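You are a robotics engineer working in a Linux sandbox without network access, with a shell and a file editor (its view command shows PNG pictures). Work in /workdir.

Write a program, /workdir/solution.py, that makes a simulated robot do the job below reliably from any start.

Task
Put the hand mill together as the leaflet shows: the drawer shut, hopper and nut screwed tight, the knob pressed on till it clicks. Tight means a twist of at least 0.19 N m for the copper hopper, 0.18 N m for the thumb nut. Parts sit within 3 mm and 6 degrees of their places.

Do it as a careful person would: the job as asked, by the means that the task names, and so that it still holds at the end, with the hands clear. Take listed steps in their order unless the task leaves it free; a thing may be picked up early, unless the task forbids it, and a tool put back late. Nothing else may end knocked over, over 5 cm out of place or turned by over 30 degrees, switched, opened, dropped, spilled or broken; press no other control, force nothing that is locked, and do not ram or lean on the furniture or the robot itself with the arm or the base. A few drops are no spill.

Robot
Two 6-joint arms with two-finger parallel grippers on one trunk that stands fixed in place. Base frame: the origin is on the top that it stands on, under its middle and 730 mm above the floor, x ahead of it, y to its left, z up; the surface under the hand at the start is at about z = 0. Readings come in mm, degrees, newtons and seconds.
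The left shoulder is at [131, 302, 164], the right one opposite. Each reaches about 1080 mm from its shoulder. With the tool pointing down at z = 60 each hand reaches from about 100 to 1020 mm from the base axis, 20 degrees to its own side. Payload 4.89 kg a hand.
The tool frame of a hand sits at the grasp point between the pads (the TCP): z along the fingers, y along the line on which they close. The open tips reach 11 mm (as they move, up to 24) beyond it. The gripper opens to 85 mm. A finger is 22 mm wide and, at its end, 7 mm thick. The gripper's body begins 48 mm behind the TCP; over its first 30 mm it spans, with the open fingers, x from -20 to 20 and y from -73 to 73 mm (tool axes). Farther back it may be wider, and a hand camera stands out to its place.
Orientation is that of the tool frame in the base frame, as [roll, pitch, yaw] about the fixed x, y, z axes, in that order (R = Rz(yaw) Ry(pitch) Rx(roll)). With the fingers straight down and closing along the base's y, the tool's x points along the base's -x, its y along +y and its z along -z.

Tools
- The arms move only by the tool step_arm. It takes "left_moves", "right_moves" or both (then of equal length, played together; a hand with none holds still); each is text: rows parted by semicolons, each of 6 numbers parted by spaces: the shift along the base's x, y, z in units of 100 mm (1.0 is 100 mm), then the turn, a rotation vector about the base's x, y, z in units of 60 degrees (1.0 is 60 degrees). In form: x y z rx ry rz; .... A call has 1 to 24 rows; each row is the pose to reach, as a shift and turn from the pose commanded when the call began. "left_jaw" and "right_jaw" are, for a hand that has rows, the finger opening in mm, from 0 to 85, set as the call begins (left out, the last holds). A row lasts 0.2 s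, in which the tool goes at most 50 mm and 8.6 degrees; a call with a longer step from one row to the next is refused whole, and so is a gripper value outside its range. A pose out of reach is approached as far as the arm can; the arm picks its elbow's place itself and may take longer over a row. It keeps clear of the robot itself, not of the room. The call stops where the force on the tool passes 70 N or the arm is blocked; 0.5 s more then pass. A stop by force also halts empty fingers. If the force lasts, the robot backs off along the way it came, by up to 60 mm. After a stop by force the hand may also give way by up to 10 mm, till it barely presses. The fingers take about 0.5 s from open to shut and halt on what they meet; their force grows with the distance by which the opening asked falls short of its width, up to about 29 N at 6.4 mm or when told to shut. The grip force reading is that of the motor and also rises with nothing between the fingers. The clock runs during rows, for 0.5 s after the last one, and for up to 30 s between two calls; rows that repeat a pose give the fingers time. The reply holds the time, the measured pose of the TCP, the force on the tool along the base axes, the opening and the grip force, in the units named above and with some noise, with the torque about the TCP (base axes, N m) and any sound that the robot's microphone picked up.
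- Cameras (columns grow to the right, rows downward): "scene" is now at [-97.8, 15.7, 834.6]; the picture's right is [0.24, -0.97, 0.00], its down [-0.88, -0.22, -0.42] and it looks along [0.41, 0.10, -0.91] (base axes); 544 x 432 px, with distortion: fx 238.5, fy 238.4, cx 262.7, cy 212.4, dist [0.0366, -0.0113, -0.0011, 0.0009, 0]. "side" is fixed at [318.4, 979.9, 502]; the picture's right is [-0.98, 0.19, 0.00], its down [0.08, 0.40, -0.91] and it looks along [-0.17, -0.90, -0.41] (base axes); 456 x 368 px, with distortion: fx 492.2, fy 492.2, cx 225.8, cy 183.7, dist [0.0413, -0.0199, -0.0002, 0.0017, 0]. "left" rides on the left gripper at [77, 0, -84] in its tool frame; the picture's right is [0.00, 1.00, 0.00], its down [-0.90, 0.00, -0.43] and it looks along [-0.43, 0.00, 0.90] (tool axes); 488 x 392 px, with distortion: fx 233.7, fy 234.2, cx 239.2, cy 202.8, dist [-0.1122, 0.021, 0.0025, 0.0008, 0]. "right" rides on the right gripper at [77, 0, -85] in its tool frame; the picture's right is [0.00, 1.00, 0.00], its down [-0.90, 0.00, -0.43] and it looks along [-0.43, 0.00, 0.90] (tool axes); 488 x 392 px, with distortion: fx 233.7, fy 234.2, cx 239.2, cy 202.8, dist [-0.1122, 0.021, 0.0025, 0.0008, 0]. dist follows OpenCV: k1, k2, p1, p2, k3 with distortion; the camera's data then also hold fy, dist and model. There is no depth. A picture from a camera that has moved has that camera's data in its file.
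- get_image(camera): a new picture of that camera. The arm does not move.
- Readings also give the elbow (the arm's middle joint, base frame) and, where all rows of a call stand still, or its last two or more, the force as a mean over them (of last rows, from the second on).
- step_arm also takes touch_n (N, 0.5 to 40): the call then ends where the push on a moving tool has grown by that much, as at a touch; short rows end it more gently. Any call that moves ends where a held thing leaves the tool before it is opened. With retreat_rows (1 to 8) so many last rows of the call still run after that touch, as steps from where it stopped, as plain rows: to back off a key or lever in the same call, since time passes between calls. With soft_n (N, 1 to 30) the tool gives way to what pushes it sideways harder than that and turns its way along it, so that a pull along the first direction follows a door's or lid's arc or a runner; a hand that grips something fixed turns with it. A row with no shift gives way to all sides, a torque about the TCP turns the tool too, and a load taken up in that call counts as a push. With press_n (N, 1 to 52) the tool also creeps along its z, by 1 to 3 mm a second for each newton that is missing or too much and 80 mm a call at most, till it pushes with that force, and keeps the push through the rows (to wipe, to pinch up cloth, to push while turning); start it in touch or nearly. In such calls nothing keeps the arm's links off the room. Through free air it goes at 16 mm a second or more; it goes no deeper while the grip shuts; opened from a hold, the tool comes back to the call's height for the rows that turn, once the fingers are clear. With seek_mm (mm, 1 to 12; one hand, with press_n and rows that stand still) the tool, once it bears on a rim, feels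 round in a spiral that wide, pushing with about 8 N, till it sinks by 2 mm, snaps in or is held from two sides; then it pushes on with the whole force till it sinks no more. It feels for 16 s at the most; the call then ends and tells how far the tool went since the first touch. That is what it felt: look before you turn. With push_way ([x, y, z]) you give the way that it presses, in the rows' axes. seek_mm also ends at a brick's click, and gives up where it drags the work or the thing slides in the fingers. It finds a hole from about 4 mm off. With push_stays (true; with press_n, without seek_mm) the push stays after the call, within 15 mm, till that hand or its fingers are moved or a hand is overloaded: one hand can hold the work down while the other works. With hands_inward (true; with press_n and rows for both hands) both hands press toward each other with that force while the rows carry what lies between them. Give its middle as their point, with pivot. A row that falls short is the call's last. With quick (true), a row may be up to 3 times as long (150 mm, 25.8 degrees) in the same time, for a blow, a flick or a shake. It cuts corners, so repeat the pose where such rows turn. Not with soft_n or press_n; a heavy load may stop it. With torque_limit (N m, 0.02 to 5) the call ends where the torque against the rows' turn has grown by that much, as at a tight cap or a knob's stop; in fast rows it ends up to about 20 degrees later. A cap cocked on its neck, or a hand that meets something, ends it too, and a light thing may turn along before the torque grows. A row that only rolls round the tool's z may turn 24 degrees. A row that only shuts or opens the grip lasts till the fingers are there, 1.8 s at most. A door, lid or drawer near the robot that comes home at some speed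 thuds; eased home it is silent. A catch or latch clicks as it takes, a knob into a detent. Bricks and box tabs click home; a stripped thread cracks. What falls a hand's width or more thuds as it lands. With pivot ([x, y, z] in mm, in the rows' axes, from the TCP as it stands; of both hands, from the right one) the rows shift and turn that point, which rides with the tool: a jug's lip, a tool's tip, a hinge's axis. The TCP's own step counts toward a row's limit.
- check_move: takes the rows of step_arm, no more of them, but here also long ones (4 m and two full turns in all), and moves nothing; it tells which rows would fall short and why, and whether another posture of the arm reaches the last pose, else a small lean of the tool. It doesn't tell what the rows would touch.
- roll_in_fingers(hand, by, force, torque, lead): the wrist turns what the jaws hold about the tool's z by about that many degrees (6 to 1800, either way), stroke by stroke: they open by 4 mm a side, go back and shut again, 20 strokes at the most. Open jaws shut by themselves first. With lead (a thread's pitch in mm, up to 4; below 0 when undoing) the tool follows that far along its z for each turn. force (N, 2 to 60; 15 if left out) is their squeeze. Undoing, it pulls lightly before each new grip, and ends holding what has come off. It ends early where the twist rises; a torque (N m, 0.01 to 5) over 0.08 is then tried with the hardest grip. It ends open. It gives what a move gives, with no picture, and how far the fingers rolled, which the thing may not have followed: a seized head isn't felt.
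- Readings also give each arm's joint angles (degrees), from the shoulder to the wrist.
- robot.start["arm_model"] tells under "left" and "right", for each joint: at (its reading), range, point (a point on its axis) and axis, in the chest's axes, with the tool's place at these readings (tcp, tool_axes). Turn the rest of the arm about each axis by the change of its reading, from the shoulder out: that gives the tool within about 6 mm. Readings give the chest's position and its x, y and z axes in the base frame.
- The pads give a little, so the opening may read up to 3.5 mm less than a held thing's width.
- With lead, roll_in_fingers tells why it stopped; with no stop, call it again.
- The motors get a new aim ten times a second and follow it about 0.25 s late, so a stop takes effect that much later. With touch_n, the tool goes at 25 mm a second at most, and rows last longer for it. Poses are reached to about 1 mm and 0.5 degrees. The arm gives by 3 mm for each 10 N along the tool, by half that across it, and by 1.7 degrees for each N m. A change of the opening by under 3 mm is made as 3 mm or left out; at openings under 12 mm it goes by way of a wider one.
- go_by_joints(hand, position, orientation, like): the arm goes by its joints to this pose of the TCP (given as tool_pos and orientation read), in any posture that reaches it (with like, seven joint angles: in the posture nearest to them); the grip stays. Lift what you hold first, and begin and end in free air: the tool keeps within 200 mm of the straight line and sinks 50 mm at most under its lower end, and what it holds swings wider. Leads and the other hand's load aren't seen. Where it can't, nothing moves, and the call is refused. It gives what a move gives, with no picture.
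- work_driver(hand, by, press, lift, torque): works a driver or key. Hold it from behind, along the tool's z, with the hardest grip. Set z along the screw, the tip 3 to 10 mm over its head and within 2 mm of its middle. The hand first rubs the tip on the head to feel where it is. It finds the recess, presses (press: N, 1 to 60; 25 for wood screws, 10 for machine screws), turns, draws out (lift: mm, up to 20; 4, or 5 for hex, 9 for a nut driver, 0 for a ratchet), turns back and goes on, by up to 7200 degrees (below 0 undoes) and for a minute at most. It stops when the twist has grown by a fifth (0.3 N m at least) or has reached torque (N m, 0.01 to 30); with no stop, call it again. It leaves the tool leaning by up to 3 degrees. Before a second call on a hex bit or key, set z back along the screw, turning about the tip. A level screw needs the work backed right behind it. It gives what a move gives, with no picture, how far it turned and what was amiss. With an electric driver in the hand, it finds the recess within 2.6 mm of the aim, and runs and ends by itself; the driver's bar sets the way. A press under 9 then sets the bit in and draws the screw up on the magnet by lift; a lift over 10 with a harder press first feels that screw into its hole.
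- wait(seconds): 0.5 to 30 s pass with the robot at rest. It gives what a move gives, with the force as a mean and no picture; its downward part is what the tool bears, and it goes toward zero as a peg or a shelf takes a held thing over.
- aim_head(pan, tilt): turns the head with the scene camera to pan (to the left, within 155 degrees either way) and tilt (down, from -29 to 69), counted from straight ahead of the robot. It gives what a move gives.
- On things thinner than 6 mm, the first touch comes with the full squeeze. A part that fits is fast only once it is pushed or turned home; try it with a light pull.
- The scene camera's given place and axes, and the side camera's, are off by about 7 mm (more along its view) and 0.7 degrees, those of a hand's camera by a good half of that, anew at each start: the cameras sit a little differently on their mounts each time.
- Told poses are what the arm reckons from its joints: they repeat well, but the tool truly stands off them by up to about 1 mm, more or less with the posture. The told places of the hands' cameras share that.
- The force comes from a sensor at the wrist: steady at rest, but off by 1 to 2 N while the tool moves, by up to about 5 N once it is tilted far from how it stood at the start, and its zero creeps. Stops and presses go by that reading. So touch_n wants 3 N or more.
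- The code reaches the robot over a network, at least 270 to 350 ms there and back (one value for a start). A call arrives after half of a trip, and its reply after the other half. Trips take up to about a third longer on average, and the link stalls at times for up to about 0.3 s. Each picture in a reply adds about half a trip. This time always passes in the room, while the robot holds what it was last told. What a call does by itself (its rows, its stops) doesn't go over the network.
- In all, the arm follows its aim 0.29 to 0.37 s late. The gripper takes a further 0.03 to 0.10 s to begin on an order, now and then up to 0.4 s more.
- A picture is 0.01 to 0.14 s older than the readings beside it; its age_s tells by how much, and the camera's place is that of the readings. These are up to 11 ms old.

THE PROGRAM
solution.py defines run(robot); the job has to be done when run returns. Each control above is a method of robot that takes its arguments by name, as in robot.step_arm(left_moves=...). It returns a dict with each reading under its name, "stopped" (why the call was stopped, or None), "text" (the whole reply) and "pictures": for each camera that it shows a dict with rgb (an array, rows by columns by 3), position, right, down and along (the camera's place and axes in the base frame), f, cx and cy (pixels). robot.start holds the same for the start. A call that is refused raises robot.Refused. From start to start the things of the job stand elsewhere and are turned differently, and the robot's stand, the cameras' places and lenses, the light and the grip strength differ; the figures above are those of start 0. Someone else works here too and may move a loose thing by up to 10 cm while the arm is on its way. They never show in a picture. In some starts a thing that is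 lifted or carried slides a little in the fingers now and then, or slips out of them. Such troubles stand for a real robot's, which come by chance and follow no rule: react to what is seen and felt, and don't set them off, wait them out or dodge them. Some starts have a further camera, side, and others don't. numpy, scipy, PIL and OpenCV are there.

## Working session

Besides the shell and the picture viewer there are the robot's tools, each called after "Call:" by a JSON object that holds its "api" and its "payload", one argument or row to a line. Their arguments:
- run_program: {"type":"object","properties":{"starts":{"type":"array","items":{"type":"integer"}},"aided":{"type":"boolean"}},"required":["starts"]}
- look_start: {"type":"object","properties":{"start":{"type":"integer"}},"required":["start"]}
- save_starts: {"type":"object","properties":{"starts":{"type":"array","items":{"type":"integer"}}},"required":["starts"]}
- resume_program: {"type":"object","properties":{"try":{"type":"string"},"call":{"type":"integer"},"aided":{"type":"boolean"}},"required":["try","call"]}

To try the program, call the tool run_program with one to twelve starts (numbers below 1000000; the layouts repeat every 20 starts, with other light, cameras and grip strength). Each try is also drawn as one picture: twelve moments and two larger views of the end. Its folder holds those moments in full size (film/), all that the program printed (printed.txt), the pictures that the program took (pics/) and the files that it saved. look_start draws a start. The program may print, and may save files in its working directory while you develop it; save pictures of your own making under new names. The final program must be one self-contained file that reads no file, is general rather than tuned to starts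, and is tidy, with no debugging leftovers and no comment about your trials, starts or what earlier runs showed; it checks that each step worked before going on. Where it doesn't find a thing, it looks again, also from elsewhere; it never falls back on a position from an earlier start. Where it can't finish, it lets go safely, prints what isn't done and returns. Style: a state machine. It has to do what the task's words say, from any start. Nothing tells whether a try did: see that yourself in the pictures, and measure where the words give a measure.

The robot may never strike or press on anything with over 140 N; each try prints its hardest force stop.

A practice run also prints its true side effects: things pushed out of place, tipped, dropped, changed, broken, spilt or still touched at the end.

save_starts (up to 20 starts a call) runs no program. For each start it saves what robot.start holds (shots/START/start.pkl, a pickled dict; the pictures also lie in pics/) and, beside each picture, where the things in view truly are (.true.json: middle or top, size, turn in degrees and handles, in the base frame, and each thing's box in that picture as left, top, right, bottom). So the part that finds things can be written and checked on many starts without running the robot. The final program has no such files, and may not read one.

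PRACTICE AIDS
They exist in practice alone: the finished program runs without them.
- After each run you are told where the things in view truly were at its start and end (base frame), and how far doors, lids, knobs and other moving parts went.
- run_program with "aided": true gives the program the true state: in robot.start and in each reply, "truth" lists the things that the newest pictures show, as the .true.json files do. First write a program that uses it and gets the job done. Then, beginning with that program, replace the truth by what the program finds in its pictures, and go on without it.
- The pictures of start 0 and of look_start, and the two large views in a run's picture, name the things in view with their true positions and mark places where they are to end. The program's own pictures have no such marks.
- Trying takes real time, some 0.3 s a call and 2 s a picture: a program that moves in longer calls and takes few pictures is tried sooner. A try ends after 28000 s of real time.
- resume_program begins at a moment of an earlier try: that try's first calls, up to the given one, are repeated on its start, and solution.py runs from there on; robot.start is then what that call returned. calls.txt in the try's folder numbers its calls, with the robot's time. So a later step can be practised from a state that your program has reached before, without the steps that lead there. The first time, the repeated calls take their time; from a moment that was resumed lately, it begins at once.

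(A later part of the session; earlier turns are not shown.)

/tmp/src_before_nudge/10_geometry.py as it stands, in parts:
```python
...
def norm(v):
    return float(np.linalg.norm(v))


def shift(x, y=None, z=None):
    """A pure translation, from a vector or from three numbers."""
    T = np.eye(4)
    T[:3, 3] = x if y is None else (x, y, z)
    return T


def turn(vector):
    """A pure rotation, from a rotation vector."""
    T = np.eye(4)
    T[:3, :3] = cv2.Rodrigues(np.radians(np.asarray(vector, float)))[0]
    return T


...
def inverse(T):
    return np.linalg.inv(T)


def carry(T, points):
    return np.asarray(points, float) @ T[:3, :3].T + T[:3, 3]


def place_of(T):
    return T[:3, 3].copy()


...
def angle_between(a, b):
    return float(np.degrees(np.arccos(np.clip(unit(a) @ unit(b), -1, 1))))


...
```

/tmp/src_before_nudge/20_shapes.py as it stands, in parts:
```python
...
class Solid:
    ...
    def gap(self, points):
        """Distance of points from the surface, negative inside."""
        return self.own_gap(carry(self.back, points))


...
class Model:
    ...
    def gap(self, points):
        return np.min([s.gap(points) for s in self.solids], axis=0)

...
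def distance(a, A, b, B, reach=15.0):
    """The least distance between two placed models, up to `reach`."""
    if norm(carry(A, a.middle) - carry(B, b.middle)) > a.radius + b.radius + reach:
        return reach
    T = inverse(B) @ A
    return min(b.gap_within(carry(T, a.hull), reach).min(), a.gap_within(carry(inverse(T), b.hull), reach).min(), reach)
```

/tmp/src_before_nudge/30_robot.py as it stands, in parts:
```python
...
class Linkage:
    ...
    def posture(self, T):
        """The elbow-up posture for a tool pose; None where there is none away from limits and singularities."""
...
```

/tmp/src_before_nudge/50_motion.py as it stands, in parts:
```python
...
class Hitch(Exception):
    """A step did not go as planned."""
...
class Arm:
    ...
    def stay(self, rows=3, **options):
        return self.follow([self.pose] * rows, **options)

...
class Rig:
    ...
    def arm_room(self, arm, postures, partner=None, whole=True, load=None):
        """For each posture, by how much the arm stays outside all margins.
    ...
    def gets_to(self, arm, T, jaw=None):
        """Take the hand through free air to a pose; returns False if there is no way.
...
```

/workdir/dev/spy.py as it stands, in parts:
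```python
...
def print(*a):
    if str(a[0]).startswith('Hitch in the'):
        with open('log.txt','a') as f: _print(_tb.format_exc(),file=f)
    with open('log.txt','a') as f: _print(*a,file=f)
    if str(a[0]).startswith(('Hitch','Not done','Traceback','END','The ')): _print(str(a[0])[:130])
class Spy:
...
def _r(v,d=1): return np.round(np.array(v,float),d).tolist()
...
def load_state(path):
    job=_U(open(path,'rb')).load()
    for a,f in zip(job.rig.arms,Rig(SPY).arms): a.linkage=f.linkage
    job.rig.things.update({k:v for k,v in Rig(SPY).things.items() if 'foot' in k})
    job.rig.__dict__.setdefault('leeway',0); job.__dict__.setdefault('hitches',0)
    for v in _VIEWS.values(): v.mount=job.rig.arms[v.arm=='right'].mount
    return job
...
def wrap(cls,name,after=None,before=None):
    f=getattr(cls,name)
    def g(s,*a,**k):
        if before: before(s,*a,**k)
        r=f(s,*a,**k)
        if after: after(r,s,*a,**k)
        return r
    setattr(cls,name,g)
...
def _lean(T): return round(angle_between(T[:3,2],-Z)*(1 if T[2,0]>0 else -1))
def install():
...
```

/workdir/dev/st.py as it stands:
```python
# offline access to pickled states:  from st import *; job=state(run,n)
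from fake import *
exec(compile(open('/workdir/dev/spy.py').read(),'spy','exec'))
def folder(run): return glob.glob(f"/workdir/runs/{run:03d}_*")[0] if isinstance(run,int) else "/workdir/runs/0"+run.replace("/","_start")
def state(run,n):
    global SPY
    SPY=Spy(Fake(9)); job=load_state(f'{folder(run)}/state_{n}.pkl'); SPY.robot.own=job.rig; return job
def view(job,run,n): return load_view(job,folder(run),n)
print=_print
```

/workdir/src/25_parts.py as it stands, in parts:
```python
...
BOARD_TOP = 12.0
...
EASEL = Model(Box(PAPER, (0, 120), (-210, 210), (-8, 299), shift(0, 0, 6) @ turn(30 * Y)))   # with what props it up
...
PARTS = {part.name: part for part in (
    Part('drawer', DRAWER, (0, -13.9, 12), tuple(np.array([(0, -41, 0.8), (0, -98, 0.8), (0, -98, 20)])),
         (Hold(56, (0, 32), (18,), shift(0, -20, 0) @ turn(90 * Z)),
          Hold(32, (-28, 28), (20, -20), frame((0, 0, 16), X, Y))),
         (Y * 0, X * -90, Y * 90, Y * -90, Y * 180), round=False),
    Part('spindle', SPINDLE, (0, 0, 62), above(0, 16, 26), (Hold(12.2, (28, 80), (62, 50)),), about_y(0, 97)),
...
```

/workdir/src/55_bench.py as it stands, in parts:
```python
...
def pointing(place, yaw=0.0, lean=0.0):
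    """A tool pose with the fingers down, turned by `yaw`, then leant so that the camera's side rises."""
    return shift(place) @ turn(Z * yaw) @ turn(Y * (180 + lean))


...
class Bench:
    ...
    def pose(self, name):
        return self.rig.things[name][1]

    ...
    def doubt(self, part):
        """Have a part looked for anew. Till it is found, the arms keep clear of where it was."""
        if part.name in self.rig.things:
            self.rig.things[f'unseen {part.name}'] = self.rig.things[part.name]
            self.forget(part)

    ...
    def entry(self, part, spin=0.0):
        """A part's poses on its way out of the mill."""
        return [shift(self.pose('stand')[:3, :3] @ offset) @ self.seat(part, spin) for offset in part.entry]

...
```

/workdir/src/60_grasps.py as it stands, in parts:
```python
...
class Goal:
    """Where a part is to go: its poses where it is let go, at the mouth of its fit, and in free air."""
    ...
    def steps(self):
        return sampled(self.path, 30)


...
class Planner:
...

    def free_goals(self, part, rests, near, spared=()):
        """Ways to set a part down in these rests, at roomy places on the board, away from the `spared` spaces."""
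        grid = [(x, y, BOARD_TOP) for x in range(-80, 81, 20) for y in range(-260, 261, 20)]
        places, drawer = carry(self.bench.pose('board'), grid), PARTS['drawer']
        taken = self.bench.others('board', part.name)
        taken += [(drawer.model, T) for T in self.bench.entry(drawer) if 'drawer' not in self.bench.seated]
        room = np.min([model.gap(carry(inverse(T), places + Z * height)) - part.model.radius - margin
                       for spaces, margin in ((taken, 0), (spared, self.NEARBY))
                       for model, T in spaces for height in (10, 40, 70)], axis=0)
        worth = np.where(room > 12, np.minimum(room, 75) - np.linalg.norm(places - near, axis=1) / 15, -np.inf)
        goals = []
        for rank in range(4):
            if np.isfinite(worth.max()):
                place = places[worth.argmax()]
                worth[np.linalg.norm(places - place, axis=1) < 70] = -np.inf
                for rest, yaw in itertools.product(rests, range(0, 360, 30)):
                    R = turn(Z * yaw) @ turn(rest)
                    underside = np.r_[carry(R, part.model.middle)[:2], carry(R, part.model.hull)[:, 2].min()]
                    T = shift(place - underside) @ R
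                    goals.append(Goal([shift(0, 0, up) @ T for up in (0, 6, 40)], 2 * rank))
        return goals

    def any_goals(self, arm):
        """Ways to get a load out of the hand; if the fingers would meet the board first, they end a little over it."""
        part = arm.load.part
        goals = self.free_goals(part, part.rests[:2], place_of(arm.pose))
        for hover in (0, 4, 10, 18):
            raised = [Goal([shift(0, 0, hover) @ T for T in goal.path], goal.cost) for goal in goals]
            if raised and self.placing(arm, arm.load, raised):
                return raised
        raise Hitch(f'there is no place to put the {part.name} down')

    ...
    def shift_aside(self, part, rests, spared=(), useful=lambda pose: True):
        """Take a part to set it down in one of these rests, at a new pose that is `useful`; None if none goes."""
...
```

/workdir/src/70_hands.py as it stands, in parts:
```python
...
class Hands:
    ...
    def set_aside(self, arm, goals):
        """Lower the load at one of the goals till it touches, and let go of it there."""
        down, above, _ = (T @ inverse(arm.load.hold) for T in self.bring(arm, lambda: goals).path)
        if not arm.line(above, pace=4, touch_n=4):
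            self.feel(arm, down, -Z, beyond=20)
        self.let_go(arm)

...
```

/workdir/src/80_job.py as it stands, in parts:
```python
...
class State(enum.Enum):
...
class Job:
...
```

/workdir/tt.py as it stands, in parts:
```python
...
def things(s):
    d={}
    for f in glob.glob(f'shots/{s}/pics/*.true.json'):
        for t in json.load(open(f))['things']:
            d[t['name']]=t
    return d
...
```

```bash
cd /workdir/dev; python3 - <<'E'
s=open('/workdir/src/60_grasps.py').read()
a=s.index('    def free_goals('); b=s.index('    def any_goals(')
s=s[:a]+'''    def free_goals(self, part, rests, near, spared=()):
        """Ways to set a part down in these rests, at roomy places on the board, away from the `spared` spaces."""
        grid = [(x, y, BOARD_TOP) for x in range(-80, 81, 20) for y in range(-260, 261, 20)]
        places, drawer, model = carry(self.bench.pose('board'), grid), PARTS['drawer'], part.model
        taken = [placed for name, placed in self.rig.things.items() if name not in ('board', part.name)]
        taken += [(drawer.model, T) for T in self.bench.entry(drawer) if 'drawer' not in self.bench.seated]
        room = np.min([thing.gap(carry(inverse(T), places + Z * height)) - model.radius - margin
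                       for spaces, margin in ((taken, 0), (spared, self.NEARBY))
                       for thing, T in spaces for height in (10, 40, 70)], axis=0)
        worth = np.minimum(room, 75) - np.linalg.norm(places - near, axis=1) / 15 - 50 * (room < 12)
        worth[room < 12 - model.radius / 2] = -np.inf
        goals = []
        for rank in range(4):
            if np.isfinite(worth[best := worth.argmax()]):
                worth[np.linalg.norm(places - places[best], axis=1) < 70] = -np.inf
                for rest, yaw in itertools.product(rests, range(0, 360, 30)):
                    R = turn(Z * yaw) @ turn(rest)
                    T = shift(places[best] - np.r_[carry(R, model.middle)[:2], carry(R, model.hull)[:, 2].min()]) @ R
                    if room[best] > 12 or all(distance(model, T, *placed) > 12 for placed in taken):
                        goals.append(Goal([shift(0, 0, up) @ T for up in (0, 6, 40)], 2 * rank + 6 * (room[best] < 12)))
        return goals

'''+s[b:]
open('/workdir/src/60_grasps.py','w').write(s)
E
cat > stress2.py <<'E'
# ---- practice harness: lays parts down in odd ways on purpose, to try the recovery ----
def _reset(job): job.tries=job.hitches=job.planner.whim=job.rig.leeway=0
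def _stress_set_in(s,arm,favourite=None):
    rig,b,part=s.rig,s.bench,arm.load.part; job=JOB; rng=job.rng
    if not job.todo:
        print('RECOVERED',part.name); s.set_aside(arm,s.planner.any_goals(arm)); job.steps.pop(0); _reset(job); job.taking=None; job.plans.pop(0)
        if not job.plans: raise SystemExit
        job.todo=list(job.plans[0][1]); raise Hitch('next part')
    how=job.todo.pop(0); _reset(job); gap=np.mean([carry(inverse(b.pose('board')),place_of(T))[1] for m,T in rig.things.values() if m is EASEL])
    for k in range(600):
        if how=='gap': place=(rng.uniform(205,230),gap,60+k/3); lean_=rng.uniform(-40,0); yaw=0
        else: place=(rng.uniform(160,185),rng.uniform(-330,330),40+k/5); lean_=rng.uniform(-60,-40); yaw=rng.uniform(-50,50)
        T=pointing(carry(b.pose('board'),place),yaw,lean_); q=arm.linkage.posture(T)
        if q is not None and rig.arm_room(arm,q)[0]>0 and rig.gets_to(arm,T): break
    load,arm.load=arm.load,None; rig.last_seen[part]=place_of(arm.pose); arm.stay(4,jaw=50); print('DROPPED',part.name,how,_r(place_of(arm.pose))); job.force=2
    raise Hitch(f'dropped the {part.name}')
_next=Planner.next_move
def _stress_next(s,part,favourite=None):
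    job=JOB
    if job.force: job.force-=1; print('FORCED none'); return None
    if job.todo and not isinstance(job.todo[0],str):
        up=turn(job.todo[0])[2,:3]; now=s.bench.pose(part.name)[2,:3]
        if (abs(up[2]-now[2])<.2 if part.round else angle_between(up,now)<15):
            print('LAID',part.name,job.todo.pop(0)); _reset(job); s.bench.doubt(part); job.taking=None; raise Hitch('laid')
        t=s.shift_aside(part,(job.todo[0],-job.todo[0]) if part.round else (job.todo[0],))
        if t is None: print('CANNOT LAY'); job.todo=[]
        else: return t
    return _next(s,part,favourite)
def run(robot):
    global SPY,JOB
    SPY=Spy(robot); Planner.next_move=_stress_next; install(); Hands.set_in=_stress_set_in; Job.see_in_mill=lambda *a: False
    wrap(Planner,'nudging',lambda r,s,p: print('    nudge',r and (r.arm.name,_r(r.choice),_r(place_of(r.stroke[1])),_lean(r.stroke[0]))))
    job=JOB=Job(SPY); job.rng=rng=np.random.default_rng(int(abs(robot.start['left_tool_pos'][0]*1000+robot.start['right_tool_pos'][1]*77+robot.start['pictures']['left']['rgb'].sum()%9973)))
    big=[('lid',[Y*90,Y*180]),('drawer',[X*-90,[Y*90,Y*180][rng.integers(2)]])]
    job.plans=[('crank',[Y*-90,[Y*187.7,X*90,X*-90][rng.integers(3)]]),big[rng.integers(2)],(str(rng.choice(['nut','knob','collar'])),[str(rng.choice(['gap','foot']))])]
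    job.steps=[(State.SURVEY,None)]+[(State.CHECK,n) for n,_ in job.plans]; job.todo=list(job.plans[0][1]); job.force=0; job.PATIENCE=16
    try: job.run()
    except SystemExit: pass
    except Exception: print(_tb.format_exc())
    print(f'END #{SPY.n} t {SPY.t:.0f} cpu {_tm.process_time():.0f}')
E
cd ..; EXTRA=dev/stress2.py ./go; cd dev; export OMP_NUM_THREADS=1 OPENBLAS_NUM_THREADS=1; (python3 dry.py start37 start28 start15 > /tmp/d0.txt 2>&1 & python3 t46.py > /tmp/d1.txt 2>&1; wait); cat /tmp/d0.txt /tmp/d1.txt
```

```text
{'drawer': [356, 948], 'spindle': [632], 'ring': [751, 400], 'hopper': [759], 'lid': [784], 'collar': [400, 400], 'crank': [696, 590, 36, 1392], 'nut': [400, 400], 'knob': [400, 400], 'brush': [717]} t11
start37 lid(aside) r 0>0|cra(aside) r 0>0|dra l 0>0|[r]|spi r 0>0|rin l 20>20|hop l 0>0|[r]|lid l 0>0|col r 0>0|dir 60|cra l 10>10|nut r 0>0|[l]|[r]|kno r 0>0|[r]|bru r 30>30
start28 lid(aside) r 0>0|nut(aside) r 0>0|dra l 0>0|[r]|spi l 0>0|rin l 20>20|hop l 0>0|[l]|lid r 0>0|col r -17>30|dir 60|cra l 10>10|nut r 0>0|[l]|[l]|kno r 10>10|[l]|bru r 30>30
start15 dra l 0>0|[l]|spi l 6>-40|rin l 20>20|hop l 0>0|[l]|lid r 0>0|col r 5>40|dir 60|cra r 0>0|nut r 0>0|[l]|[l]|kno r 0>0|[l]|bru r 30>30
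Traceback (most recent call last):
  File "/workdir/dev/t46.py", line 18, in <module>
    cont('46/16',100,'spindle'); cont('46/16',132,'spindle'); cont('46/13',283,'nut'); cont('46/18',309,'nut'); cont('41/0',354,'crank'); cont('46/14',53,'drawer')
    ~~~~^^^^^^^^^^^^^^^^^^^^^^^
  File "/workdir/dev/t46.py", line 11, in cont
    q=tk.load.part; b.forget(q)
                    ~~~~~~~~^^^
  File "/workdir/src/55_bench.py", line 62, in forget
    self.rig.last_seen[part] = self.middle(part.name)
    ^^^^^^^^^^^^^^^^^^
AttributeError: 'Rig' object has no attribute 'last_seen'
```

```bash
cd /workdir; sed -i "s/job.rig.__dict__.setdefault('leeway',0);/job.rig.__dict__.setdefault('leeway',0); job.rig.__dict__.setdefault('last_seen',{});/" dev/spy.py; EXTRA=dev/stress2.py ./go; cd dev;  export OMP_NUM_THREADS=1 OPENBLAS_NUM_THREADS=1; timeout 300 python3 t46.py 2>&1 | tail
```

```text
46/16 100 spi(aside [298. 273.]) r -43>-43 t3|spi l -37>60 t0
46/16 132 spi(aside [318. 273.]) l 4>3 t4|spi r -37>60 t1
46/13 283 bru(aside [238. 150.]) r 10>10 t4|nut l 50>50 t1
46/18 309 bru(aside [239. 101.]) r 10>10 t3|nut(aside [ 220. -359.]) l -43>-40 t2|nut r 20>20 t0
41/0 354 cra(aside [339. 322.]) l 0>0 t4|cra l 10>10 t0
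```

Call:
{"api": "run_program", "payload": {
  "starts": [9,3,7,11,12,6],
  "aided": true
}}

```text
start 9: the program ran to its end; ended at 509 s after 203 calls; force stops 0; side effects: none; picture: runs/052_start9/film.png
truly, at the start (base frame, mm): hand mill stand middle [300.0, 50.0, 50.0], turned -90.0 degrees; spice drawer middle [252.0, 200.0, 30.0], turned -90.0 degrees; cone spindle middle [238.0, 336.0, 67.0], turned -23.0 degrees; grinding ring middle [385.0, 334.0, 24.0], turned 123.0 degrees; hopper lid middle [359.0, -137.0, 21.0], turned -24.0 degrees; setting collar middle [187.0, -239.0, 17.0], turned -16.0 degrees; mill crank middle [295.0, -123.0, 23.0], turned -90.0 degrees; mill brush middle [240.0, -218.0, 51.0], turned -90.0 degrees; copper hopper middle [380.0, 200.0, 42.0], turned -90.0 degrees; thumb nut middle [272.0, -259.0, 21.0], turned 142.0 degrees; crank knob middle [173.0, -61.0, 28.0], turned -4.0 degrees; lunch jar leaflet middle [577.0, 270.0, 133.0], turned -90.0 degrees; hand mill leaflet middle [557.0, -235.0, 133.0], turned -92.0 degrees; blue board middle [300.0, 50.0, 6.0], turned -90.0 degrees
truly, at the end (base frame, mm): hand mill stand middle [300.0, 50.0, 50.0], turned -90.0 degrees; spice drawer middle [259.0, 230.0, 30.0], turned -90.0 degrees; cone spindle middle [238.0, 336.0, 67.0], turned -23.0 degrees; grinding ring middle [385.0, 334.0, 24.0], turned 123.0 degrees; hopper lid middle [359.0, -137.0, 21.0], turned -24.0 degrees; setting collar middle [187.0, -239.0, 17.0], turned -16.0 degrees; mill crank middle [234.0, -126.0, 61.0], turned 88.0 degrees; mill brush middle [240.0, -218.0, 51.0], turned -90.0 degrees; copper hopper middle [380.0, 200.0, 42.0], turned -90.0 degrees; thumb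 nut middle [272.0, -259.0, 21.0], turned 142.0 degrees; crank knob middle [578.0, 22.0, 16.0], turned -110.0 degrees; lunch jar leaflet middle [577.0, 270.0, 133.0], turned -90.0 degrees; hand mill leaflet middle [557.0, -235.0, 133.0], turned -92.0 degrees
Hitch: the crank slipped out of the fingers
Hitch: laid
Hitch: next part
Hitch: next part
Hitch: dropped the knob
Hitch: no hand can take the knob
Hitch in the reckoning: KeyError('crank')
Hitch in the reckoning: KeyError('crank')
Hitch in the reckoning: KeyError('crank')
Hitch in the reckoning: KeyError('crank')
Hitch in the reckoning: KeyError('crank')
Hitch in the reckoning: KeyError('crank')
Hitch in the reckoning: KeyError('crank')
Hitch in the reckoning: KeyError('crank')
Hitch in the reckoning: KeyError('crank')
Hitch in the reckoning: KeyError('crank')
Hitch in the reckoning: KeyError('crank')
Hitch in the reckoning: KeyError('crank')
Hitch in the reckoning: KeyError('crank')
Not done: put the knob in
END #203 t 509 cpu 74

start 3: the program ran to its end; ended at 1041 s after 404 calls; force stops 0; side effects: none; picture: runs/052_start3/film.png
truly, at the start (base frame, mm): hand mill stand middle [300.0, 100.0, 50.0], turned -90.0 degrees; spice drawer middle [252.0, 250.0, 30.0], turned -90.0 degrees; cone spindle middle [212.0, 405.0, 67.0], turned -31.0 degrees; grinding ring middle [370.0, 394.0, 24.0], turned 69.0 degrees; hopper lid middle [417.0, -46.0, 21.0], turned 152.0 degrees; setting collar middle [163.0, -27.0, 13.0], turned 21.0 degrees; mill crank middle [295.0, -73.0, 23.0], turned -90.0 degrees; mill brush middle [240.0, -168.0, 51.0], turned -90.0 degrees; copper hopper middle [380.0, 250.0, 42.0], turned -90.0 degrees; thumb nut middle [384.0, -129.0, 21.0], turned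 -158.0 degrees; crank knob middle [280.0, -222.0, 16.0], turned 131.0 degrees; hand mill leaflet middle [575.0, -127.0, 133.0], turned -92.0 degrees; lunch jar leaflet middle [577.0, 320.0, 133.0], turned -90.0 degrees
truly, at the end (base frame, mm): hand mill stand middle [300.0, 100.0, 50.0], turned -90.0 degrees; spice drawer middle [252.0, 250.0, 30.0], turned -90.0 degrees; cone spindle middle [212.0, 405.0, 67.0], turned -31.0 degrees; grinding ring middle [370.0, 394.0, 24.0], turned 69.0 degrees; hopper lid middle [357.0, -55.0, 41.0], turned -60.0 degrees; setting collar middle [163.0, -27.0, 13.0], turned 20.0 degrees; mill crank middle [280.0, -79.0, 61.0], turned -59.0 degrees; mill brush middle [240.0, -168.0, 51.0], turned -90.0 degrees; copper hopper middle [380.0, 250.0, 42.0], turned -90.0 degrees; thumb nut middle [299.0, 342.0, 21.0], turned 40.0 degrees; crank knob middle [280.0, -222.0, 16.0], turned 131.0 degrees; lunch jar leaflet middle [577.0, 321.0, 133.0], turned -90.0 degrees; blue board middle [300.0, 100.0, 6.0], turned -90.0 degrees; hand mill leaflet middle [575.0, -128.0, 133.0], turned -92.0 degrees
Hitch: laid
Hitch: laid
Hitch: next part
Hitch: laid
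Hitch: laid
Hitch: next part
Hitch: the nut slipped out of the fingers
Hitch: dropped the nut
Hitch: no hand can take the nut
END #404 t 1041 cpu 138

start 7: the program ran to its end; ended at 1708 s after 621 calls; force stops 0; side effects: none; picture: runs/052_start7/film.png
truly, at the start (base frame, mm): hand mill stand middle [250.0, 53.0, 50.0], turned -91.0 degrees; spice drawer middle [219.0, 221.0, 30.0], turned 86.0 degrees; cone spindle middle [170.0, 350.0, 67.0], turned 54.0 degrees; grinding ring middle [271.0, 309.0, 24.0], turned -8.0 degrees; hopper lid middle [315.0, -104.0, 21.0], turned -167.0 degrees; setting collar middle [111.0, -128.0, 14.0], turned 62.0 degrees; mill crank middle [241.0, -120.0, 23.0], turned -91.0 degrees; mill brush middle [185.0, -213.0, 51.0], turned -91.0 degrees; copper hopper middle [337.0, 234.0, 42.0], turned -97.0 degrees; thumb nut middle [115.0, -242.0, 21.0], turned 139.0 degrees; crank knob middle [131.0, 62.0, 28.0], turned 24.0 degrees; lunch jar leaflet middle [527.0, 270.0, 133.0], turned -90.0 degrees; hand mill leaflet middle [514.0, -189.0, 133.0], turned -86.0 degrees
truly, at the end (base frame, mm): hand mill stand middle [250.0, 53.0, 50.0], turned -91.0 degrees; spice drawer middle [173.0, 235.0, 30.0], turned 0.0 degrees; cone spindle middle [170.0, 350.0, 67.0], turned 54.0 degrees; grinding ring middle [271.0, 309.0, 24.0], turned -8.0 degrees; hopper lid middle [315.0, -104.0, 21.0], turned -167.0 degrees; setting collar middle [111.0, -128.0, 14.0], turned 62.0 degrees; mill crank middle [205.0, -104.0, 61.0], turned 120.0 degrees; mill brush middle [185.0, -213.0, 51.0], turned -91.0 degrees; copper hopper middle [337.0, 234.0, 42.0], turned -97.0 degrees; thumb nut middle [115.0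, -242.0, 21.0], turned 139.0 degrees; crank knob middle [617.0, 47.0, 13.0], turned 9.0 degrees; lunch jar leaflet middle [527.0, 270.0, 133.0], turned -90.0 degrees; hand mill leaflet middle [514.0, -189.0, 133.0], turned -86.0 degrees
Hitch: laid
Hitch: laid
Hitch: next part
Hitch: the fingers did not close on the drawer
Hitch: laid
Hitch: the fingers did not close on the drawer
Hitch: next part
Hitch: dropped the knob
Hitch: not to be seen: knob
Hitch: not to be seen: knob
Hitch: not to be seen: knob
Hitch in the reckoning: KeyError('crank')
Hitch in the reckoning: KeyError('crank')
Hitch in the reckoning: KeyError('crank')
Hitch in the reckoning: KeyError('crank')
Hitch in the reckoning: KeyError('crank')
Hitch in the reckoning: KeyError('crank')
Hitch in the reckoning: KeyError('crank')
Hitch in the reckoning: KeyError('crank')
Hitch in the reckoning: KeyError('crank')
Hitch in the reckoning: KeyError('crank')
Hitch in the reckoning: KeyError('crank')
Hitch in the reckoning: KeyError('crank')
Hitch in the reckoning: KeyError('crank')
Not done: put the knob in
END #621 t 1708 cpu 329

start 11: the program ran to its end; ended at 863 s after 339 calls; force stops 0; side effects: none; picture: runs/052_start11/film.png
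truly, at the start (base frame, mm): hand mill stand middle [393.0, 100.0, 50.0], turned -90.0 degrees; spice drawer middle [302.0, 250.0, 30.0], turned -90.0 degrees; cone spindle middle [353.0, 362.0, 67.0], turned 93.0 degrees; grinding ring middle [434.0, 345.0, 24.0], turned -94.0 degrees; hopper lid middle [471.0, -74.0, 21.0], turned 176.0 degrees; setting collar middle [407.0, -189.0, 17.0], turned 81.0 degrees; mill crank middle [336.0, -59.0, 23.0], turned 141.0 degrees; mill brush middle [290.0, -168.0, 51.0], turned -90.0 degrees; copper hopper middle [467.0, 236.0, 42.0], turned 157.0 degrees; thumb nut middle [243.0, -206.0, 21.0], turned 172.0 degrees; crank knob middle [512.0, -147.0, 13.0], turned 131.0 degrees; lunch jar leaflet middle [627.0, 320.0, 133.0], turned -90.0 degrees; hand mill leaflet middle [628.0, -142.0, 133.0], turned -90.0 degrees; blue board middle [350.0, 100.0, 6.0], turned -90.0 degrees
truly, at the end (base frame, mm): hand mill stand middle [393.0, 100.0, 50.0], turned -90.0 degrees; spice drawer middle [302.0, 250.0, 30.0], turned -90.0 degrees; cone spindle middle [353.0, 362.0, 67.0], turned 93.0 degrees; grinding ring middle [434.0, 345.0, 24.0], turned -94.0 degrees; hopper lid middle [272.0, -59.0, 21.0], turned -83.0 degrees; setting collar middle [407.0, -189.0, 17.0], turned 81.0 degrees; mill crank middle [351.0, -79.0, 61.0], turned 3.0 degrees; mill brush middle [290.0, -168.0, 51.0], turned -90.0 degrees; copper hopper middle [467.0, 236.0, 42.0], turned 157.0 degrees; thumb nut middle [623.0, 86.0, 13.0], turned 99.0 degrees; crank knob middle [512.0, -147.0, 13.0], turned 131.0 degrees; lunch jar leaflet middle [627.0, 320.0, 133.0], turned -90.0 degrees; hand mill leaflet middle [628.0, -142.0, 133.0], turned -90.0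 degrees
Hitch: laid
Hitch: laid
Hitch: next part
Hitch: laid
Hitch: the lid slipped out of the fingers
Hitch: the lid slipped out of the fingers
Hitch: next part
Hitch: the nut slipped out of the fingers
Hitch: dropped the nut
Hitch: no hand can take the nut
Hitch: no hand gets to the nut
Hitch: no hand gets to the nut
Hitch in the reckoning: KeyError('crank')
Hitch in the reckoning: KeyError('crank')
Hitch in the reckoning: KeyError('crank')
Hitch in the reckoning: KeyError('crank')
Hitch in the reckoning: KeyError('crank')
Hitch in the reckoning: KeyError('crank')
Hitch in the reckoning: KeyError('crank')
Hitch in the reckoning: KeyError('crank')
Hitch in the reckoning: KeyError('crank')
Hitch in the reckoning: KeyError('crank')
Hitch in the reckoning: KeyError('crank')
Hitch in the reckoning: KeyError('crank')
Not done: put the nut in
END #339 t 863 cpu 115

start 12: the program ran to its end; ended at 2031 s after 764 calls; force stops 0; side effects: none; picture: runs/052_start12/film.png
truly, at the start (base frame, mm): hand mill stand middle [295.0, -25.0, 50.0], turned -90.0 degrees; spice drawer middle [247.0, 125.0, 30.0], turned -90.0 degrees; cone spindle middle [403.0, 253.0, 67.0], turned -126.0 degrees; grinding ring middle [254.0, 232.0, 24.0], turned -109.0 degrees; hopper lid middle [370.0, -174.0, 21.0], turned -90.0 degrees; setting collar middle [200.0, -150.0, 17.0], turned 116.0 degrees; mill crank middle [290.0, -198.0, 23.0], turned -90.0 degrees; mill brush middle [236.0, -293.0, 51.0], turned -90.0 degrees; copper hopper middle [417.0, 120.0, 42.0], turned 69.0 degrees; thumb nut middle [172.0, -89.0, 21.0], turned -55.0 degrees; crank knob middle [411.0, -263.0, 28.0], turned 35.0 degrees; lunch jar leaflet middle [577.0, 220.0, 133.0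], turned -90.0 degrees; hand mill leaflet middle [565.0, -234.0, 133.0], turned -92.0 degrees; blue board middle [295.0, -25.0, 6.0], turned -90.0 degrees
truly, at the end (base frame, mm): hand mill stand middle [295.0, -25.0, 50.0], turned -90.0 degrees; spice drawer middle [295.0, 136.0, 30.0], turned -60.0 degrees; cone spindle middle [403.0, 253.0, 67.0], turned -126.0 degrees; grinding ring middle [254.0, 232.0, 24.0], turned -109.0 degrees; hopper lid middle [370.0, -174.0, 21.0], turned -90.0 degrees; setting collar middle [200.0, -150.0, 17.0], turned 116.0 degrees; mill crank middle [314.0, -264.0, 61.0], turned 29.0 degrees; mill brush middle [236.0, -293.0, 51.0], turned -90.0 degrees; copper hopper middle [417.0, 120.0, 42.0], turned 69.0 degrees; thumb nut middle [576.0, -20.0, 10.0], turned -46.0 degrees; crank knob middle [411.0, -263.0, 28.0], turned 35.0 degrees; hand mill leaflet middle [567.0, -234.0, 133.0], turned -92.0 degrees; lunch jar leaflet middle [577.0, 220.0, 133.0], turned -90.0 degrees
Hitch: laid
Hitch: laid
Hitch: there is no way to set the crank down
Hitch: next part
Hitch: the fingers did not close on the drawer
Hitch: the fingers did not close on the drawer
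Hitch: laid
Hitch: the fingers did not close on the drawer
Hitch: the fingers did not close on the drawer
Hitch: next part
Hitch: dropped the nut
Hitch: not to be seen: nut
Hitch: not to be seen: nut
Hitch: not to be seen: nut
Hitch in the reckoning: KeyError('crank')
Hitch in the reckoning: KeyError('crank')
Hitch in the reckoning: KeyError('crank')
Hitch in the reckoning: KeyError('crank')
Hitch in the reckoning: KeyError('crank')
Hitch in the reckoning: KeyError('crank')
Hitch in the reckoning: KeyError('crank')
Hitch in the reckoning: KeyError('crank')
Hitch in the reckoning: KeyError('crank')
Hitch in the reckoning: KeyError('crank')
Hitch in the reckoning: KeyError('crank')
Hitch in the reckoning: KeyError('crank')
Hitch in the reckoning: KeyError('crank')
Not done: put the nut in
END #764 t 2031 cpu 298

start 6: the program ran to its end; ended at 704 s after 292 calls; force stops 0; side effects: none; picture: runs/052_start6/film.png
truly, at the start (base frame, mm): hand mill stand middle [350.0, 50.0, 50.0], turned -90.0 degrees; spice drawer middle [302.0, 200.0, 30.0], turned -90.0 degrees; cone spindle middle [435.0, 353.0, 67.0], turned 124.0 degrees; grinding ring middle [297.0, 303.0, 24.0], turned -161.0 degrees; hopper lid middle [458.0, -123.0, 21.0], turned -114.0 degrees; setting collar middle [366.0, -252.0, 17.0], turned -35.0 degrees; mill crank middle [345.0, -123.0, 23.0], turned -90.0 degrees; mill brush middle [290.0, -218.0, 51.0], turned -90.0 degrees; copper hopper middle [423.0, 266.0, 42.0], turned -130.0 degrees; thumb nut middle [518.0, -222.0, 9.0], turned -129.0 degrees; crank knob middle [206.0, -58.0, 16.0], turned 91.0 degrees; hand mill leaflet middle [627.0, -170.0, 133.0], turned -90.0 degrees; lunch jar leaflet middle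 [627.0, 270.0, 133.0], turned -90.0 degrees; blue board middle [350.0, 50.0, 6.0], turned -90.0 degrees
truly, at the end (base frame, mm): hand mill stand middle [350.0, 50.0, 50.0], turned -90.0 degrees; spice drawer middle [302.0, 200.0, 30.0], turned -90.0 degrees; cone spindle middle [435.0, 353.0, 67.0], turned 124.0 degrees; grinding ring middle [297.0, 303.0, 24.0], turned -161.0 degrees; hopper lid middle [432.0, -189.0, 21.0], turned -13.0 degrees; setting collar middle [431.0, -89.0, 17.0], turned 146.0 degrees; mill crank middle [331.0, -129.0, 23.0], turned 0.0 degrees; mill brush middle [290.0, -218.0, 51.0], turned -90.0 degrees; copper hopper middle [423.0, 266.0, 42.0], turned -129.0 degrees; thumb nut middle [518.0, -222.0, 9.0], turned -129.0 degrees; crank knob middle [206.0, -58.0, 16.0], turned 91.0 degrees; blue board middle [350.0, 50.0, 6.0], turned -90.0 degrees; hand mill leaflet middle [627.0, -170.0, 133.0], turned -90.0 degrees; lunch jar leaflet middle [627.0, 270.0, 133.0], turned -90.0 degrees
Hitch: laid
Hitch: laid
Hitch: the crank slipped out of the fingers
Hitch: next part
Hitch: laid
Hitch: laid
Hitch: next part
Hitch: dropped the collar
Hitch: no hand can take the collar
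Hitch: no hand gets to the collar
END #292 t 704 cpu 87
```

```bash
cd /workdir; for s in 9 3 6; do echo "== $s"; grep -v "^\[RECOVER\|^\[SET\|check_move\|step_arm\|^\[TAKE\|^\[FIND\|^  File\|^    [a-zA-Z].*[=(].*)$\|\^\^\|~~\|^Traceback\|^$\|KeyError\|bring spin" runs/052_start$s/log.txt | awk '/Done: find/{p=1} p' | cut -c1-135 | head -110; done
```

```text
== 9
Done: find everything
    #46 refit crank True err [0.2, 0.2, -0.5] tilt 0/0 yaw -0.0 sc 0.74
    #53 take True gap 14.0
Hitch: the crank slipped out of the fingers
    search {'crank': 0.52}
    #64 note crank [281.8, -105.3, 29.3] err [-1.2, -1.3, 12.3] tilt 12/172 yaw -0.4 sc 0.36 0.44 0.22
    #71 note crank [282.7, -104.1, 17.2] err [-0.3, -0.1, 0.2] tilt 172/172 yaw -0.6 sc 0.30 0.66 0.43
    #75 refit crank True err [-0.4, -0.1, 0.2] tilt 172/172 yaw -0.5 sc 0.64
    #80 take True gap 14.0
    #87 load crank moved [0.0, 0.0] err [-0.7, 0.0, 0.1] tilt 90/90 yaw -17.4 sc 0.10 0.36 0.29
    #89 feel short -0.0
    #89 note crank [238.6, -129.3, 60.8]
LAID crank [ -0. -90.  -0.]
Hitch: laid
    search {'crank': 0.67}
    #99 note crank [239.6, -129.7, 60.8] err [0.6, -0.7, -0.2] tilt 90/90 yaw -37.8 sc 0.67 0.67 0.67
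    #106 note crank [239.4, -129.5, 60.8] err [0.4, -0.5, -0.2] tilt 90/90 yaw -128.8 sc 0.04 0.68 0.68
CANNOT LAY
    #109 refit crank True err [0.4, -0.6, -0.2] tilt 90/90 yaw -160.6 sc 0.73
    #116 take True gap 22.1
RECOVERED crank
    #122 load crank moved [0.1, 0.2] err [0.9, -0.6, -0.5] tilt 90/90 yaw -63.3 sc 0.37 0.47 0.41
    #123 note crank [238.7, -128.9, 78.4]
Hitch: next part
CANNOT LAY
    #128 refit drawer True err [0.3, 0.5, -0.7] tilt 0/0 yaw 0.1 sc 0.80
    #135 take True gap 55.9
RECOVERED drawer
    #139 load drawer moved [0.1, 0.2] err [0.3, 0.6, 0.2] tilt 1/1 yaw 0.2 sc 0.67 0.50 0.66
    #141 feel short 0.0
    #141 note drawer [259.2, 230.4, 29.4]
Hitch: next part
    #146 refit knob True err [-0.1, 0.0, -0.4] tilt 0/0 sc 0.83
    #153 take True gap 27.6
DROPPED knob gap [504.7, 19.6, 132.8]
Hitch: dropped the knob
    search {'knob': 0.66}
    #162 note knob [579.3, 21.6, 15.6] err [1.3, -0.4, -0.4] tilt 180/180 sc 0.48 0.68 0.66
    #167 note knob [579.3, 21.6, 15.6] err [1.3, -0.4, -0.4] tilt 180/180 sc 0.64 0.79 0.77
FORCED none
    plan None
    #173 note knob [578.6, 21.4, 15.6] err [0.6, -0.6, -0.4] tilt 180/180 sc 0.65 0.78 0.78
Hitch: no hand can take the knob
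FORCED none
    plan None
    #179 note knob [579.1, 21.4, 15.6] err [1.1, -0.6, -0.4] tilt 180/180 sc 0.41 0.74 0.73
[NUDGE knob] #179 t 444 cpu 70
    #185 feel short 7.2
    search {'knob': 0.68}
    #196 note knob [578.9, 21.7, 15.6] err [0.9, -0.3, -0.4] tilt 180/180 sc 0.36 0.66 0.68
    #201 note knob [579.1, 21.9, 15.6] err [1.1, -0.1, -0.4] tilt 180/180 sc 0.59 0.77 0.76
    return (None if askew else ready(T)) or first_found(
    return [shift(self.pose('stand')[:3, :3] @ offset) @ self.seat(part, spin) for offset in part.entry]
    around = self.crank_turn() if part.name == 'knob' else 0.0
    return self.rig.things[name][1]
    return (None if askew else ready(T)) or first_found(
    return [shift(self.pose('stand')[:3, :3] @ offset) @ self.seat(part, spin) for offset in part.entry]
    around = self.crank_turn() if part.name == 'knob' else 0.0
    return self.rig.things[name][1]
    if due and norm(self.rig.last_seen[part] - place_of(bench.seat(part))) < 130 and self.see_in_mill(part):
    around = self.crank_turn() if part.name == 'knob' else 0.0
    return self.rig.things[name][1]
    if due and norm(self.rig.last_seen[part] - place_of(bench.seat(part))) < 130 and self.see_in_mill(part):
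    around = self.crank_turn() if part.name == 'knob' else 0.0
    return self.rig.things[name][1]
    if due and norm(self.rig.last_seen[part] - place_of(bench.seat(part))) < 130 and self.see_in_mill(part):
    around = self.crank_turn() if part.name == 'knob' else 0.0
    return self.rig.things[name][1]
    if due and norm(self.rig.last_seen[part] - place_of(bench.seat(part))) < 130 and self.see_in_mill(part):
    around = self.crank_turn() if part.name == 'knob' else 0.0
    return self.rig.things[name][1]
    if due and norm(self.rig.last_seen[part] - place_of(bench.seat(part))) < 130 and self.see_in_mill(part):
    around = self.crank_turn() if part.name == 'knob' else 0.0
    return self.rig.things[name][1]
    if due and norm(self.rig.last_seen[part] - place_of(bench.seat(part))) < 130 and self.see_in_mill(part):
    around = self.crank_turn() if part.name == 'knob' else 0.0
    return self.rig.things[name][1]
    if due and norm(self.rig.last_seen[part] - place_of(bench.seat(part))) < 130 and self.see_in_mill(part):
    around = self.crank_turn() if part.name == 'knob' else 0.0
    return self.rig.things[name][1]
    if due and norm(self.rig.last_seen[part] - place_of(bench.seat(part))) < 130 and self.see_in_mill(part):
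    around = self.crank_turn() if part.name == 'knob' else 0.0
    return self.rig.things[name][1]
    if due and norm(self.rig.last_seen[part] - place_of(bench.seat(part))) < 130 and self.see_in_mill(part):
    around = self.crank_turn() if part.name == 'knob' else 0.0
    return self.rig.things[name][1]
    if due and norm(self.rig.last_seen[part] - place_of(bench.seat(part))) < 130 and self.see_in_mill(part):
    around = self.crank_turn() if part.name == 'knob' else 0.0
    return self.rig.things[name][1]
    if due and norm(self.rig.last_seen[part] - place_of(bench.seat(part))) < 130 and self.see_in_mill(part):
    around = self.crank_turn() if part.name == 'knob' else 0.0
    return self.rig.things[name][1]
[LEAVE knob] #201 t 501 cpu 74
Not done: put the knob in
END #203 t 509 cpu 74
== 3
Done: find everything
    #55 refit crank True err [0.3, 0.8, -0.5] tilt 0/0 yaw 0.2 sc 0.69
    #62 take True gap 14.1
    #67 load crank moved [0.3, 0.6] err [-0.7, -0.1, -1.2] tilt 90/90 yaw -113.3 sc 0.48 0.43 0.49
    #69 feel short -1.3
    #69 note crank [279.3, -78.3, 59.5]
LAID crank [ -0. -90.  -0.]
Hitch: laid
    search {'crank': 0.64}
    #79 note crank [279.2, -78.4, 60.7] err [0.2, 0.6, -0.3] tilt 90/90 yaw -13.3 sc 0.64 0.64 0.64
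    #86 note crank [279.7, -78.3, 60.7] err [0.7, 0.7, -0.3] tilt 90/90 yaw 161.2 sc 0.02 0.68 0.67
    #93 note crank [279.0, -79.2, 60.7] err [0.0, -0.2, -0.3] tilt 90/90 yaw -11.3 sc 0.06 0.70 0.70
    #95 refit crank True err [0.1, -0.2, -0.3] tilt 90/90 yaw 13.5 sc 0.69
    #102 take True gap 14.1
    #109 load crank moved [0.2, 0.6] err [0.6, 0.8, 1.3] tilt 173/172 yaw 0.0 sc 0.60 0.60 0.51
    #111 feel short 0.8
    #111 note crank [298.9, 341.9, 18.2]
LAID crank [  0.  187.7   0. ]
Hitch: laid
    search {'crank': 0.62}
    #120 note crank [298.4, 340.2, 17.2] err [0.4, -0.8, 0.2] tilt 172/172 yaw 0.5 sc 0.62 0.34 0.32
    #127 note crank [298.4, 340.4, 17.2] err [0.4, -0.6, 0.2] tilt 172/172 yaw 0.4 sc 0.28 0.68 0.67
    #130 refit crank True err [0.4, -0.7, 0.2] tilt 172/172 yaw 0.4 sc 0.70
    #137 take True gap 14.1
    #144 load crank moved [0.1, 0.6] err [-0.0, -0.5, 0.1] tilt 89/89 yaw 4.4 sc 0.16 0.47 0.42
    #146 feel short 0.1
    #146 note crank [299.4, 342.5, 60.8]
    #157 note crank [299.7, 344.4, 60.8] err [0.7, 2.4, -0.2] tilt 90/90 yaw -125.9 sc 0.04 0.50 0.44
    #165 note crank [299.9, 342.3, 60.8] err [0.9, 0.3, -0.2] tilt 90/90 yaw 138.1 sc 0.06 0.61 0.61
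    #168 refit crank True err [0.8, 0.5, -0.2] tilt 90/90 yaw 124.6 sc 0.62
    #175 take True gap 22.0
RECOVERED crank
    #181 load crank moved [0.2, 0.2] err [-0.1, 0.1, 0.0] tilt 90/90 yaw -98.9 sc 0.12 0.05 0.34
    #183 feel short 0.3
    #183 note crank [279.6, -78.6, 61.1]
Hitch: next part
    #188 refit lid True err [-0.2, 1.0, -0.2] tilt 0/0 sc 0.69
    #195 take True gap 56.2
    #201 load lid moved [3.2, 0.0] err [-0.3, 0.7, -3.4] tilt 90/90 sc 0.54 0.51 0.49
    #203 feel short -3.5
    #203 note lid [359.6, -57.4, 37.1]
LAID lid [ 0. 90.  0.]
Hitch: laid
    search {'lid': 0.69}
    #212 note lid [362.2, -59.5, 40.6] err [0.2, 1.5, -0.4] tilt 90/90 sc 0.52 0.69 0.69
    #219 note lid [361.9, -59.8, 40.3] err [-0.1, 1.2, -0.7] tilt 90/90 sc 0.34 0.70 0.69
    #221 refit lid True err [-0.0, 1.3, -0.7] tilt 90/90 sc 0.60
    #228 take True gap 57.8
    #234 load lid moved [0.4, 0.8] err [-0.1, 1.2, -0.5] tilt 179/180 sc 0.48 0.35 0.47
    #236 feel short 0.1
    #236 note lid [360.2, -58.5, 20.9]
LAID lid [  0. 180.   0.]
Hitch: laid
    search {'lid': 0.76}
    #244 note lid [360.6, -58.5, 20.8] err [0.6, 1.5, -0.2] tilt 180/180 sc 0.16 0.77 0.76
    #251 note lid [360.5, -58.9, 20.8] err [0.5, 1.1, -0.2] tilt 180/180 sc 0.36 0.74 0.74
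    #253 refit lid True err [0.5, 1.1, -0.2] tilt 180/180 sc 0.65
    #260 take True gap 57.8
    #265 load lid moved [0.2, 1.5] err [0.5, 0.9, 0.4] tilt 88/90 sc 0.11 0.09 0.67
    #267 feel short 0.9
    #267 note lid [360.1, -58.1, 41.4]
    #275 note lid [365.2, -54.5, 40.4] err [0.2, 1.5, -0.6] tilt 90/90 sc 0.32 0.72 0.72
    #277 refit lid True err [0.1, 1.4, -0.6] tilt 90/90 sc 0.67
    #284 take True gap 57.4
RECOVERED lid
    #290 load lid moved [0.0, 0.1] err [-0.1, 0.6, -0.3] tilt 90/90 sc 0.47 0.30 0.59
    #292 feel short -0.6
    #292 note lid [359.1, -57.6, 40.0]
Hitch: next part
    #301 note nut [384.4, -128.4, 20.1] err [0.4, 0.6, -0.9] tilt 0/0 sc 0.70 0.78 0.78
    #303 refit nut True err [0.3, 0.7, -0.9] tilt 0/0 sc 0.72
Hitch: the nut slipped out of the fingers
    search {'nut': 0.65}
    #317 note nut [383.7, -128.0, 20.1] err [-0.3, 1.0, -0.9] tilt 0/0 sc 0.78 0.67
    #324 note nut [384.0, -128.1, 20.1] err [-0.0, 0.9, -0.9] tilt 0/0 sc 0.70 0.81 0.79
    #326 refit nut True err [0.0, 0.8, -0.9] tilt 0/0 sc 0.67
    #331 take True gap 25.5
DROPPED nut gap [504.9, 98.6, 149.3]
Hitch: dropped the nut
    search {'nut': 0.33}
    #340 note nut [400.6, 125.6, 24.9] err [-0.4, -0.4, -0.1] tilt 90/90 sc 0.00 0.01 0.01
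    #347 note nut [400.6, 126.3, 24.9] err [-0.4, 0.3, -0.1] tilt 90/90 sc 0.37 0.59 0.59
FORCED none
    plan None
    #354 note nut [401.0, 126.0, 24.9] err [-0.0, -0.0, -0.1] tilt 90/90 sc 0.37 0.58 0.59
Hitch: no hand can take the nut
FORCED none
    plan None
    #361 note nut [400.7, 126.0, 24.9] err [-0.3, -0.0, -0.1] tilt 90/90 sc 0.31 0.59 0.58
[NUDGE nut] #361 t 932 cpu 130
    #368 feel short 2.7
    search {'nut': 0.38}
    #376 note nut [400.8, 125.7, 24.9] err [-0.2, -0.3, -0.1] tilt 90/90 sc 0.00 0.00 0.00
    #383 note nut [400.5, 125.7, 24.9] err [-0.5, -0.3, -0.1] tilt 90/90 sc 0.19 0.58 0.56
    #386 refit nut True err [-0.3, -0.3, -0.1] tilt 90/90 sc 0.71
    #393 take True gap 25.5
RECOVERED nut
    #400 load nut moved [0.1, 0.0] err [0.4, -0.2, 0.1] tilt 0/0 sc 0.38 0.24 0.66
    #402 feel short -1.2
    #402 note nut [299.6, 341.9, 29.0]
END #404 t 1041 cpu 138
== 6
Done: find everything
    #53 refit crank True err [0.2, -0.3, -0.5] tilt 0/0 yaw 0.0 sc 0.70
    #60 take True gap 13.9
    #66 load crank moved [0.1, 0.1] err [0.2, -0.3, 0.9] tilt 90/90 yaw -79.7 sc 0.35 0.54 0.50
    #68 feel short 0.9
    #68 note crank [330.9, -129.5, 61.7]
LAID crank [ -0. -90.  -0.]
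Hitch: laid
    search {'crank': 0.63}
    #77 note crank [330.8, -129.7, 60.7] err [-0.2, 0.3, -0.3] tilt 90/90 yaw 172.1 sc 0.63 0.63 0.63
    #84 note crank [330.7, -129.6, 60.7] err [-0.3, 0.4, -0.3] tilt 90/90 yaw -147.4 sc 0.04 0.71 0.71
    #87 refit crank True err [-0.2, 0.4, -0.3] tilt 90/90 yaw -162.7 sc 0.77
    #94 take True gap 8.8
    #100 load crank moved [0.0, 0.0] err [-0.8, -0.0, 0.9] tilt 90/90 yaw -0.2 sc 0.24 0.27 0.29
    #102 feel short 0.4
    #102 note crank [331.3, -128.7, 23.3]
LAID crank [-90.  -0.  -0.]
Hitch: laid
    search {'crank': 0.63}
    #111 note crank [337.8, -138.8, 22.9] err [5.8, -9.8, 0.9] tilt 90/90 yaw 0.3 sc 0.63 0.58 0.51
    #118 note crank [332.0, -128.6, 22.9] err [-0.0, 0.4, 0.9] tilt 90/90 yaw 0.3 sc 0.23 0.69 0.60
    #120 refit crank True err [-0.0, 0.2, 0.9] tilt 90/90 yaw 0.1 sc 0.73
    #127 take True gap 8.8
Hitch: the crank slipped out of the fingers
    search {'crank': 0.64}
    #136 note crank [317.4, -98.2, 22.5] err [-0.6, -0.2, -0.5] tilt 0/0 yaw -0.0 sc 0.64 0.60 0.64
    #138 refit crank True err [-0.5, -0.0, -0.5] tilt 0/0 yaw -0.0 sc 0.70
    #145 take True gap 22.1
RECOVERED crank
    #151 load crank moved [0.1, 0.1] err [-0.7, 0.1, -0.1] tilt 0/0 yaw 0.4 sc 0.69 0.54 0.73
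    #153 feel short 1.0
    #153 note crank [330.3, -128.9, 23.7]
Hitch: next part
    #157 refit lid True err [-0.4, 0.1, -0.2] tilt 0/0 sc 0.69
    #164 take True gap 56.8
    #170 load lid moved [0.4, 0.2] err [-0.1, 0.2, 0.8] tilt 91/90 sc 0.56 0.52 0.57
    #172 feel short 0.4
    #172 note lid [431.0, -189.6, 40.9]
LAID lid [ 0. 90.  0.]
Hitch: laid
    search {'lid': 0.69}
    #180 note lid [426.5, -191.8, 40.5] err [-0.5, 0.2, -0.5] tilt 90/90 sc 0.50 0.70 0.69
    #187 note lid [426.9, -192.0, 40.5] err [-0.1, 0.0, -0.5] tilt 90/90 sc 0.22 0.70 0.69
    #190 refit lid True err [0.1, -0.0, -0.5] tilt 90/90 sc 0.67
    #197 take True gap 56.4
    #204 load lid moved [0.2, 0.0] err [0.1, 0.2, 0.7] tilt 180/180 sc 0.44 0.38 0.63
    #206 feel short 1.1
    #206 note lid [430.8, -189.0, 21.9]
LAID lid [  0. 180.   0.]
Hitch: laid
    search {'lid': 0.53}
    #215 note lid [430.1, -188.8, 20.8] err [-0.9, 0.2, -0.2] tilt 0/180 sc 0.84 0.53
    #217 refit lid True err [-1.6, -0.6, -0.2] tilt 0/180 sc 0.53
    #224 take True gap 56.4
RECOVERED lid
    #230 load lid moved [3.3, 0.0] err [-0.8, -0.3, -3.3] tilt 0/180 sc 0.65 0.14 0.34
    #232 feel short -3.2
    #232 note lid [431.1, -189.4, 17.7]
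Hitch: next part
    #236 refit collar True err [0.2, -0.1, -0.1] tilt 0/0 sc 0.77
    #243 take True gap 32.0
DROPPED collar gap [558.0, 50.2, 154.1]
Hitch: dropped the collar
    search {'collar': 0.56}
    #252 note collar [486.3, 62.1, 13.5] err [-0.7, -0.9, 0.5] tilt 38/145 sc 0.44 0.65 0.66
    #259 note collar [486.0, 62.5, 13.2] err [-1.0, -0.5, 0.2] tilt 36/145 sc 0.75 0.75 0.75
FORCED none
    plan None
    #266 note collar [486.2, 62.5, 13.3] err [-0.8, -0.5, 0.3] tilt 36/145 sc 0.74 0.74 0.73
Hitch: no hand can take the collar
FORCED none
    plan None
    #273 note collar [486.3, 62.5, 13.3] err [-0.7, -0.5, 0.3] tilt 37/145 sc 0.72 0.72 0.72
[NUDGE collar] #273 t 667 cpu 85
    nudge None
Hitch: no hand gets to the collar
    #275 refit collar True err [-0.7, -0.5, 0.2] tilt 37/145 sc 0.68
    #282 take True gap 32.0
RECOVERED collar
    #288 load collar moved [0.4, 0.0] err [-0.5, -0.4, -1.1] tilt 0/179 sc 0.11 0.07 0.69
    #290 feel short -3.6
    #290 note collar [430.4, -88.8, 17.3]
END #292 t 704 cpu 87
```

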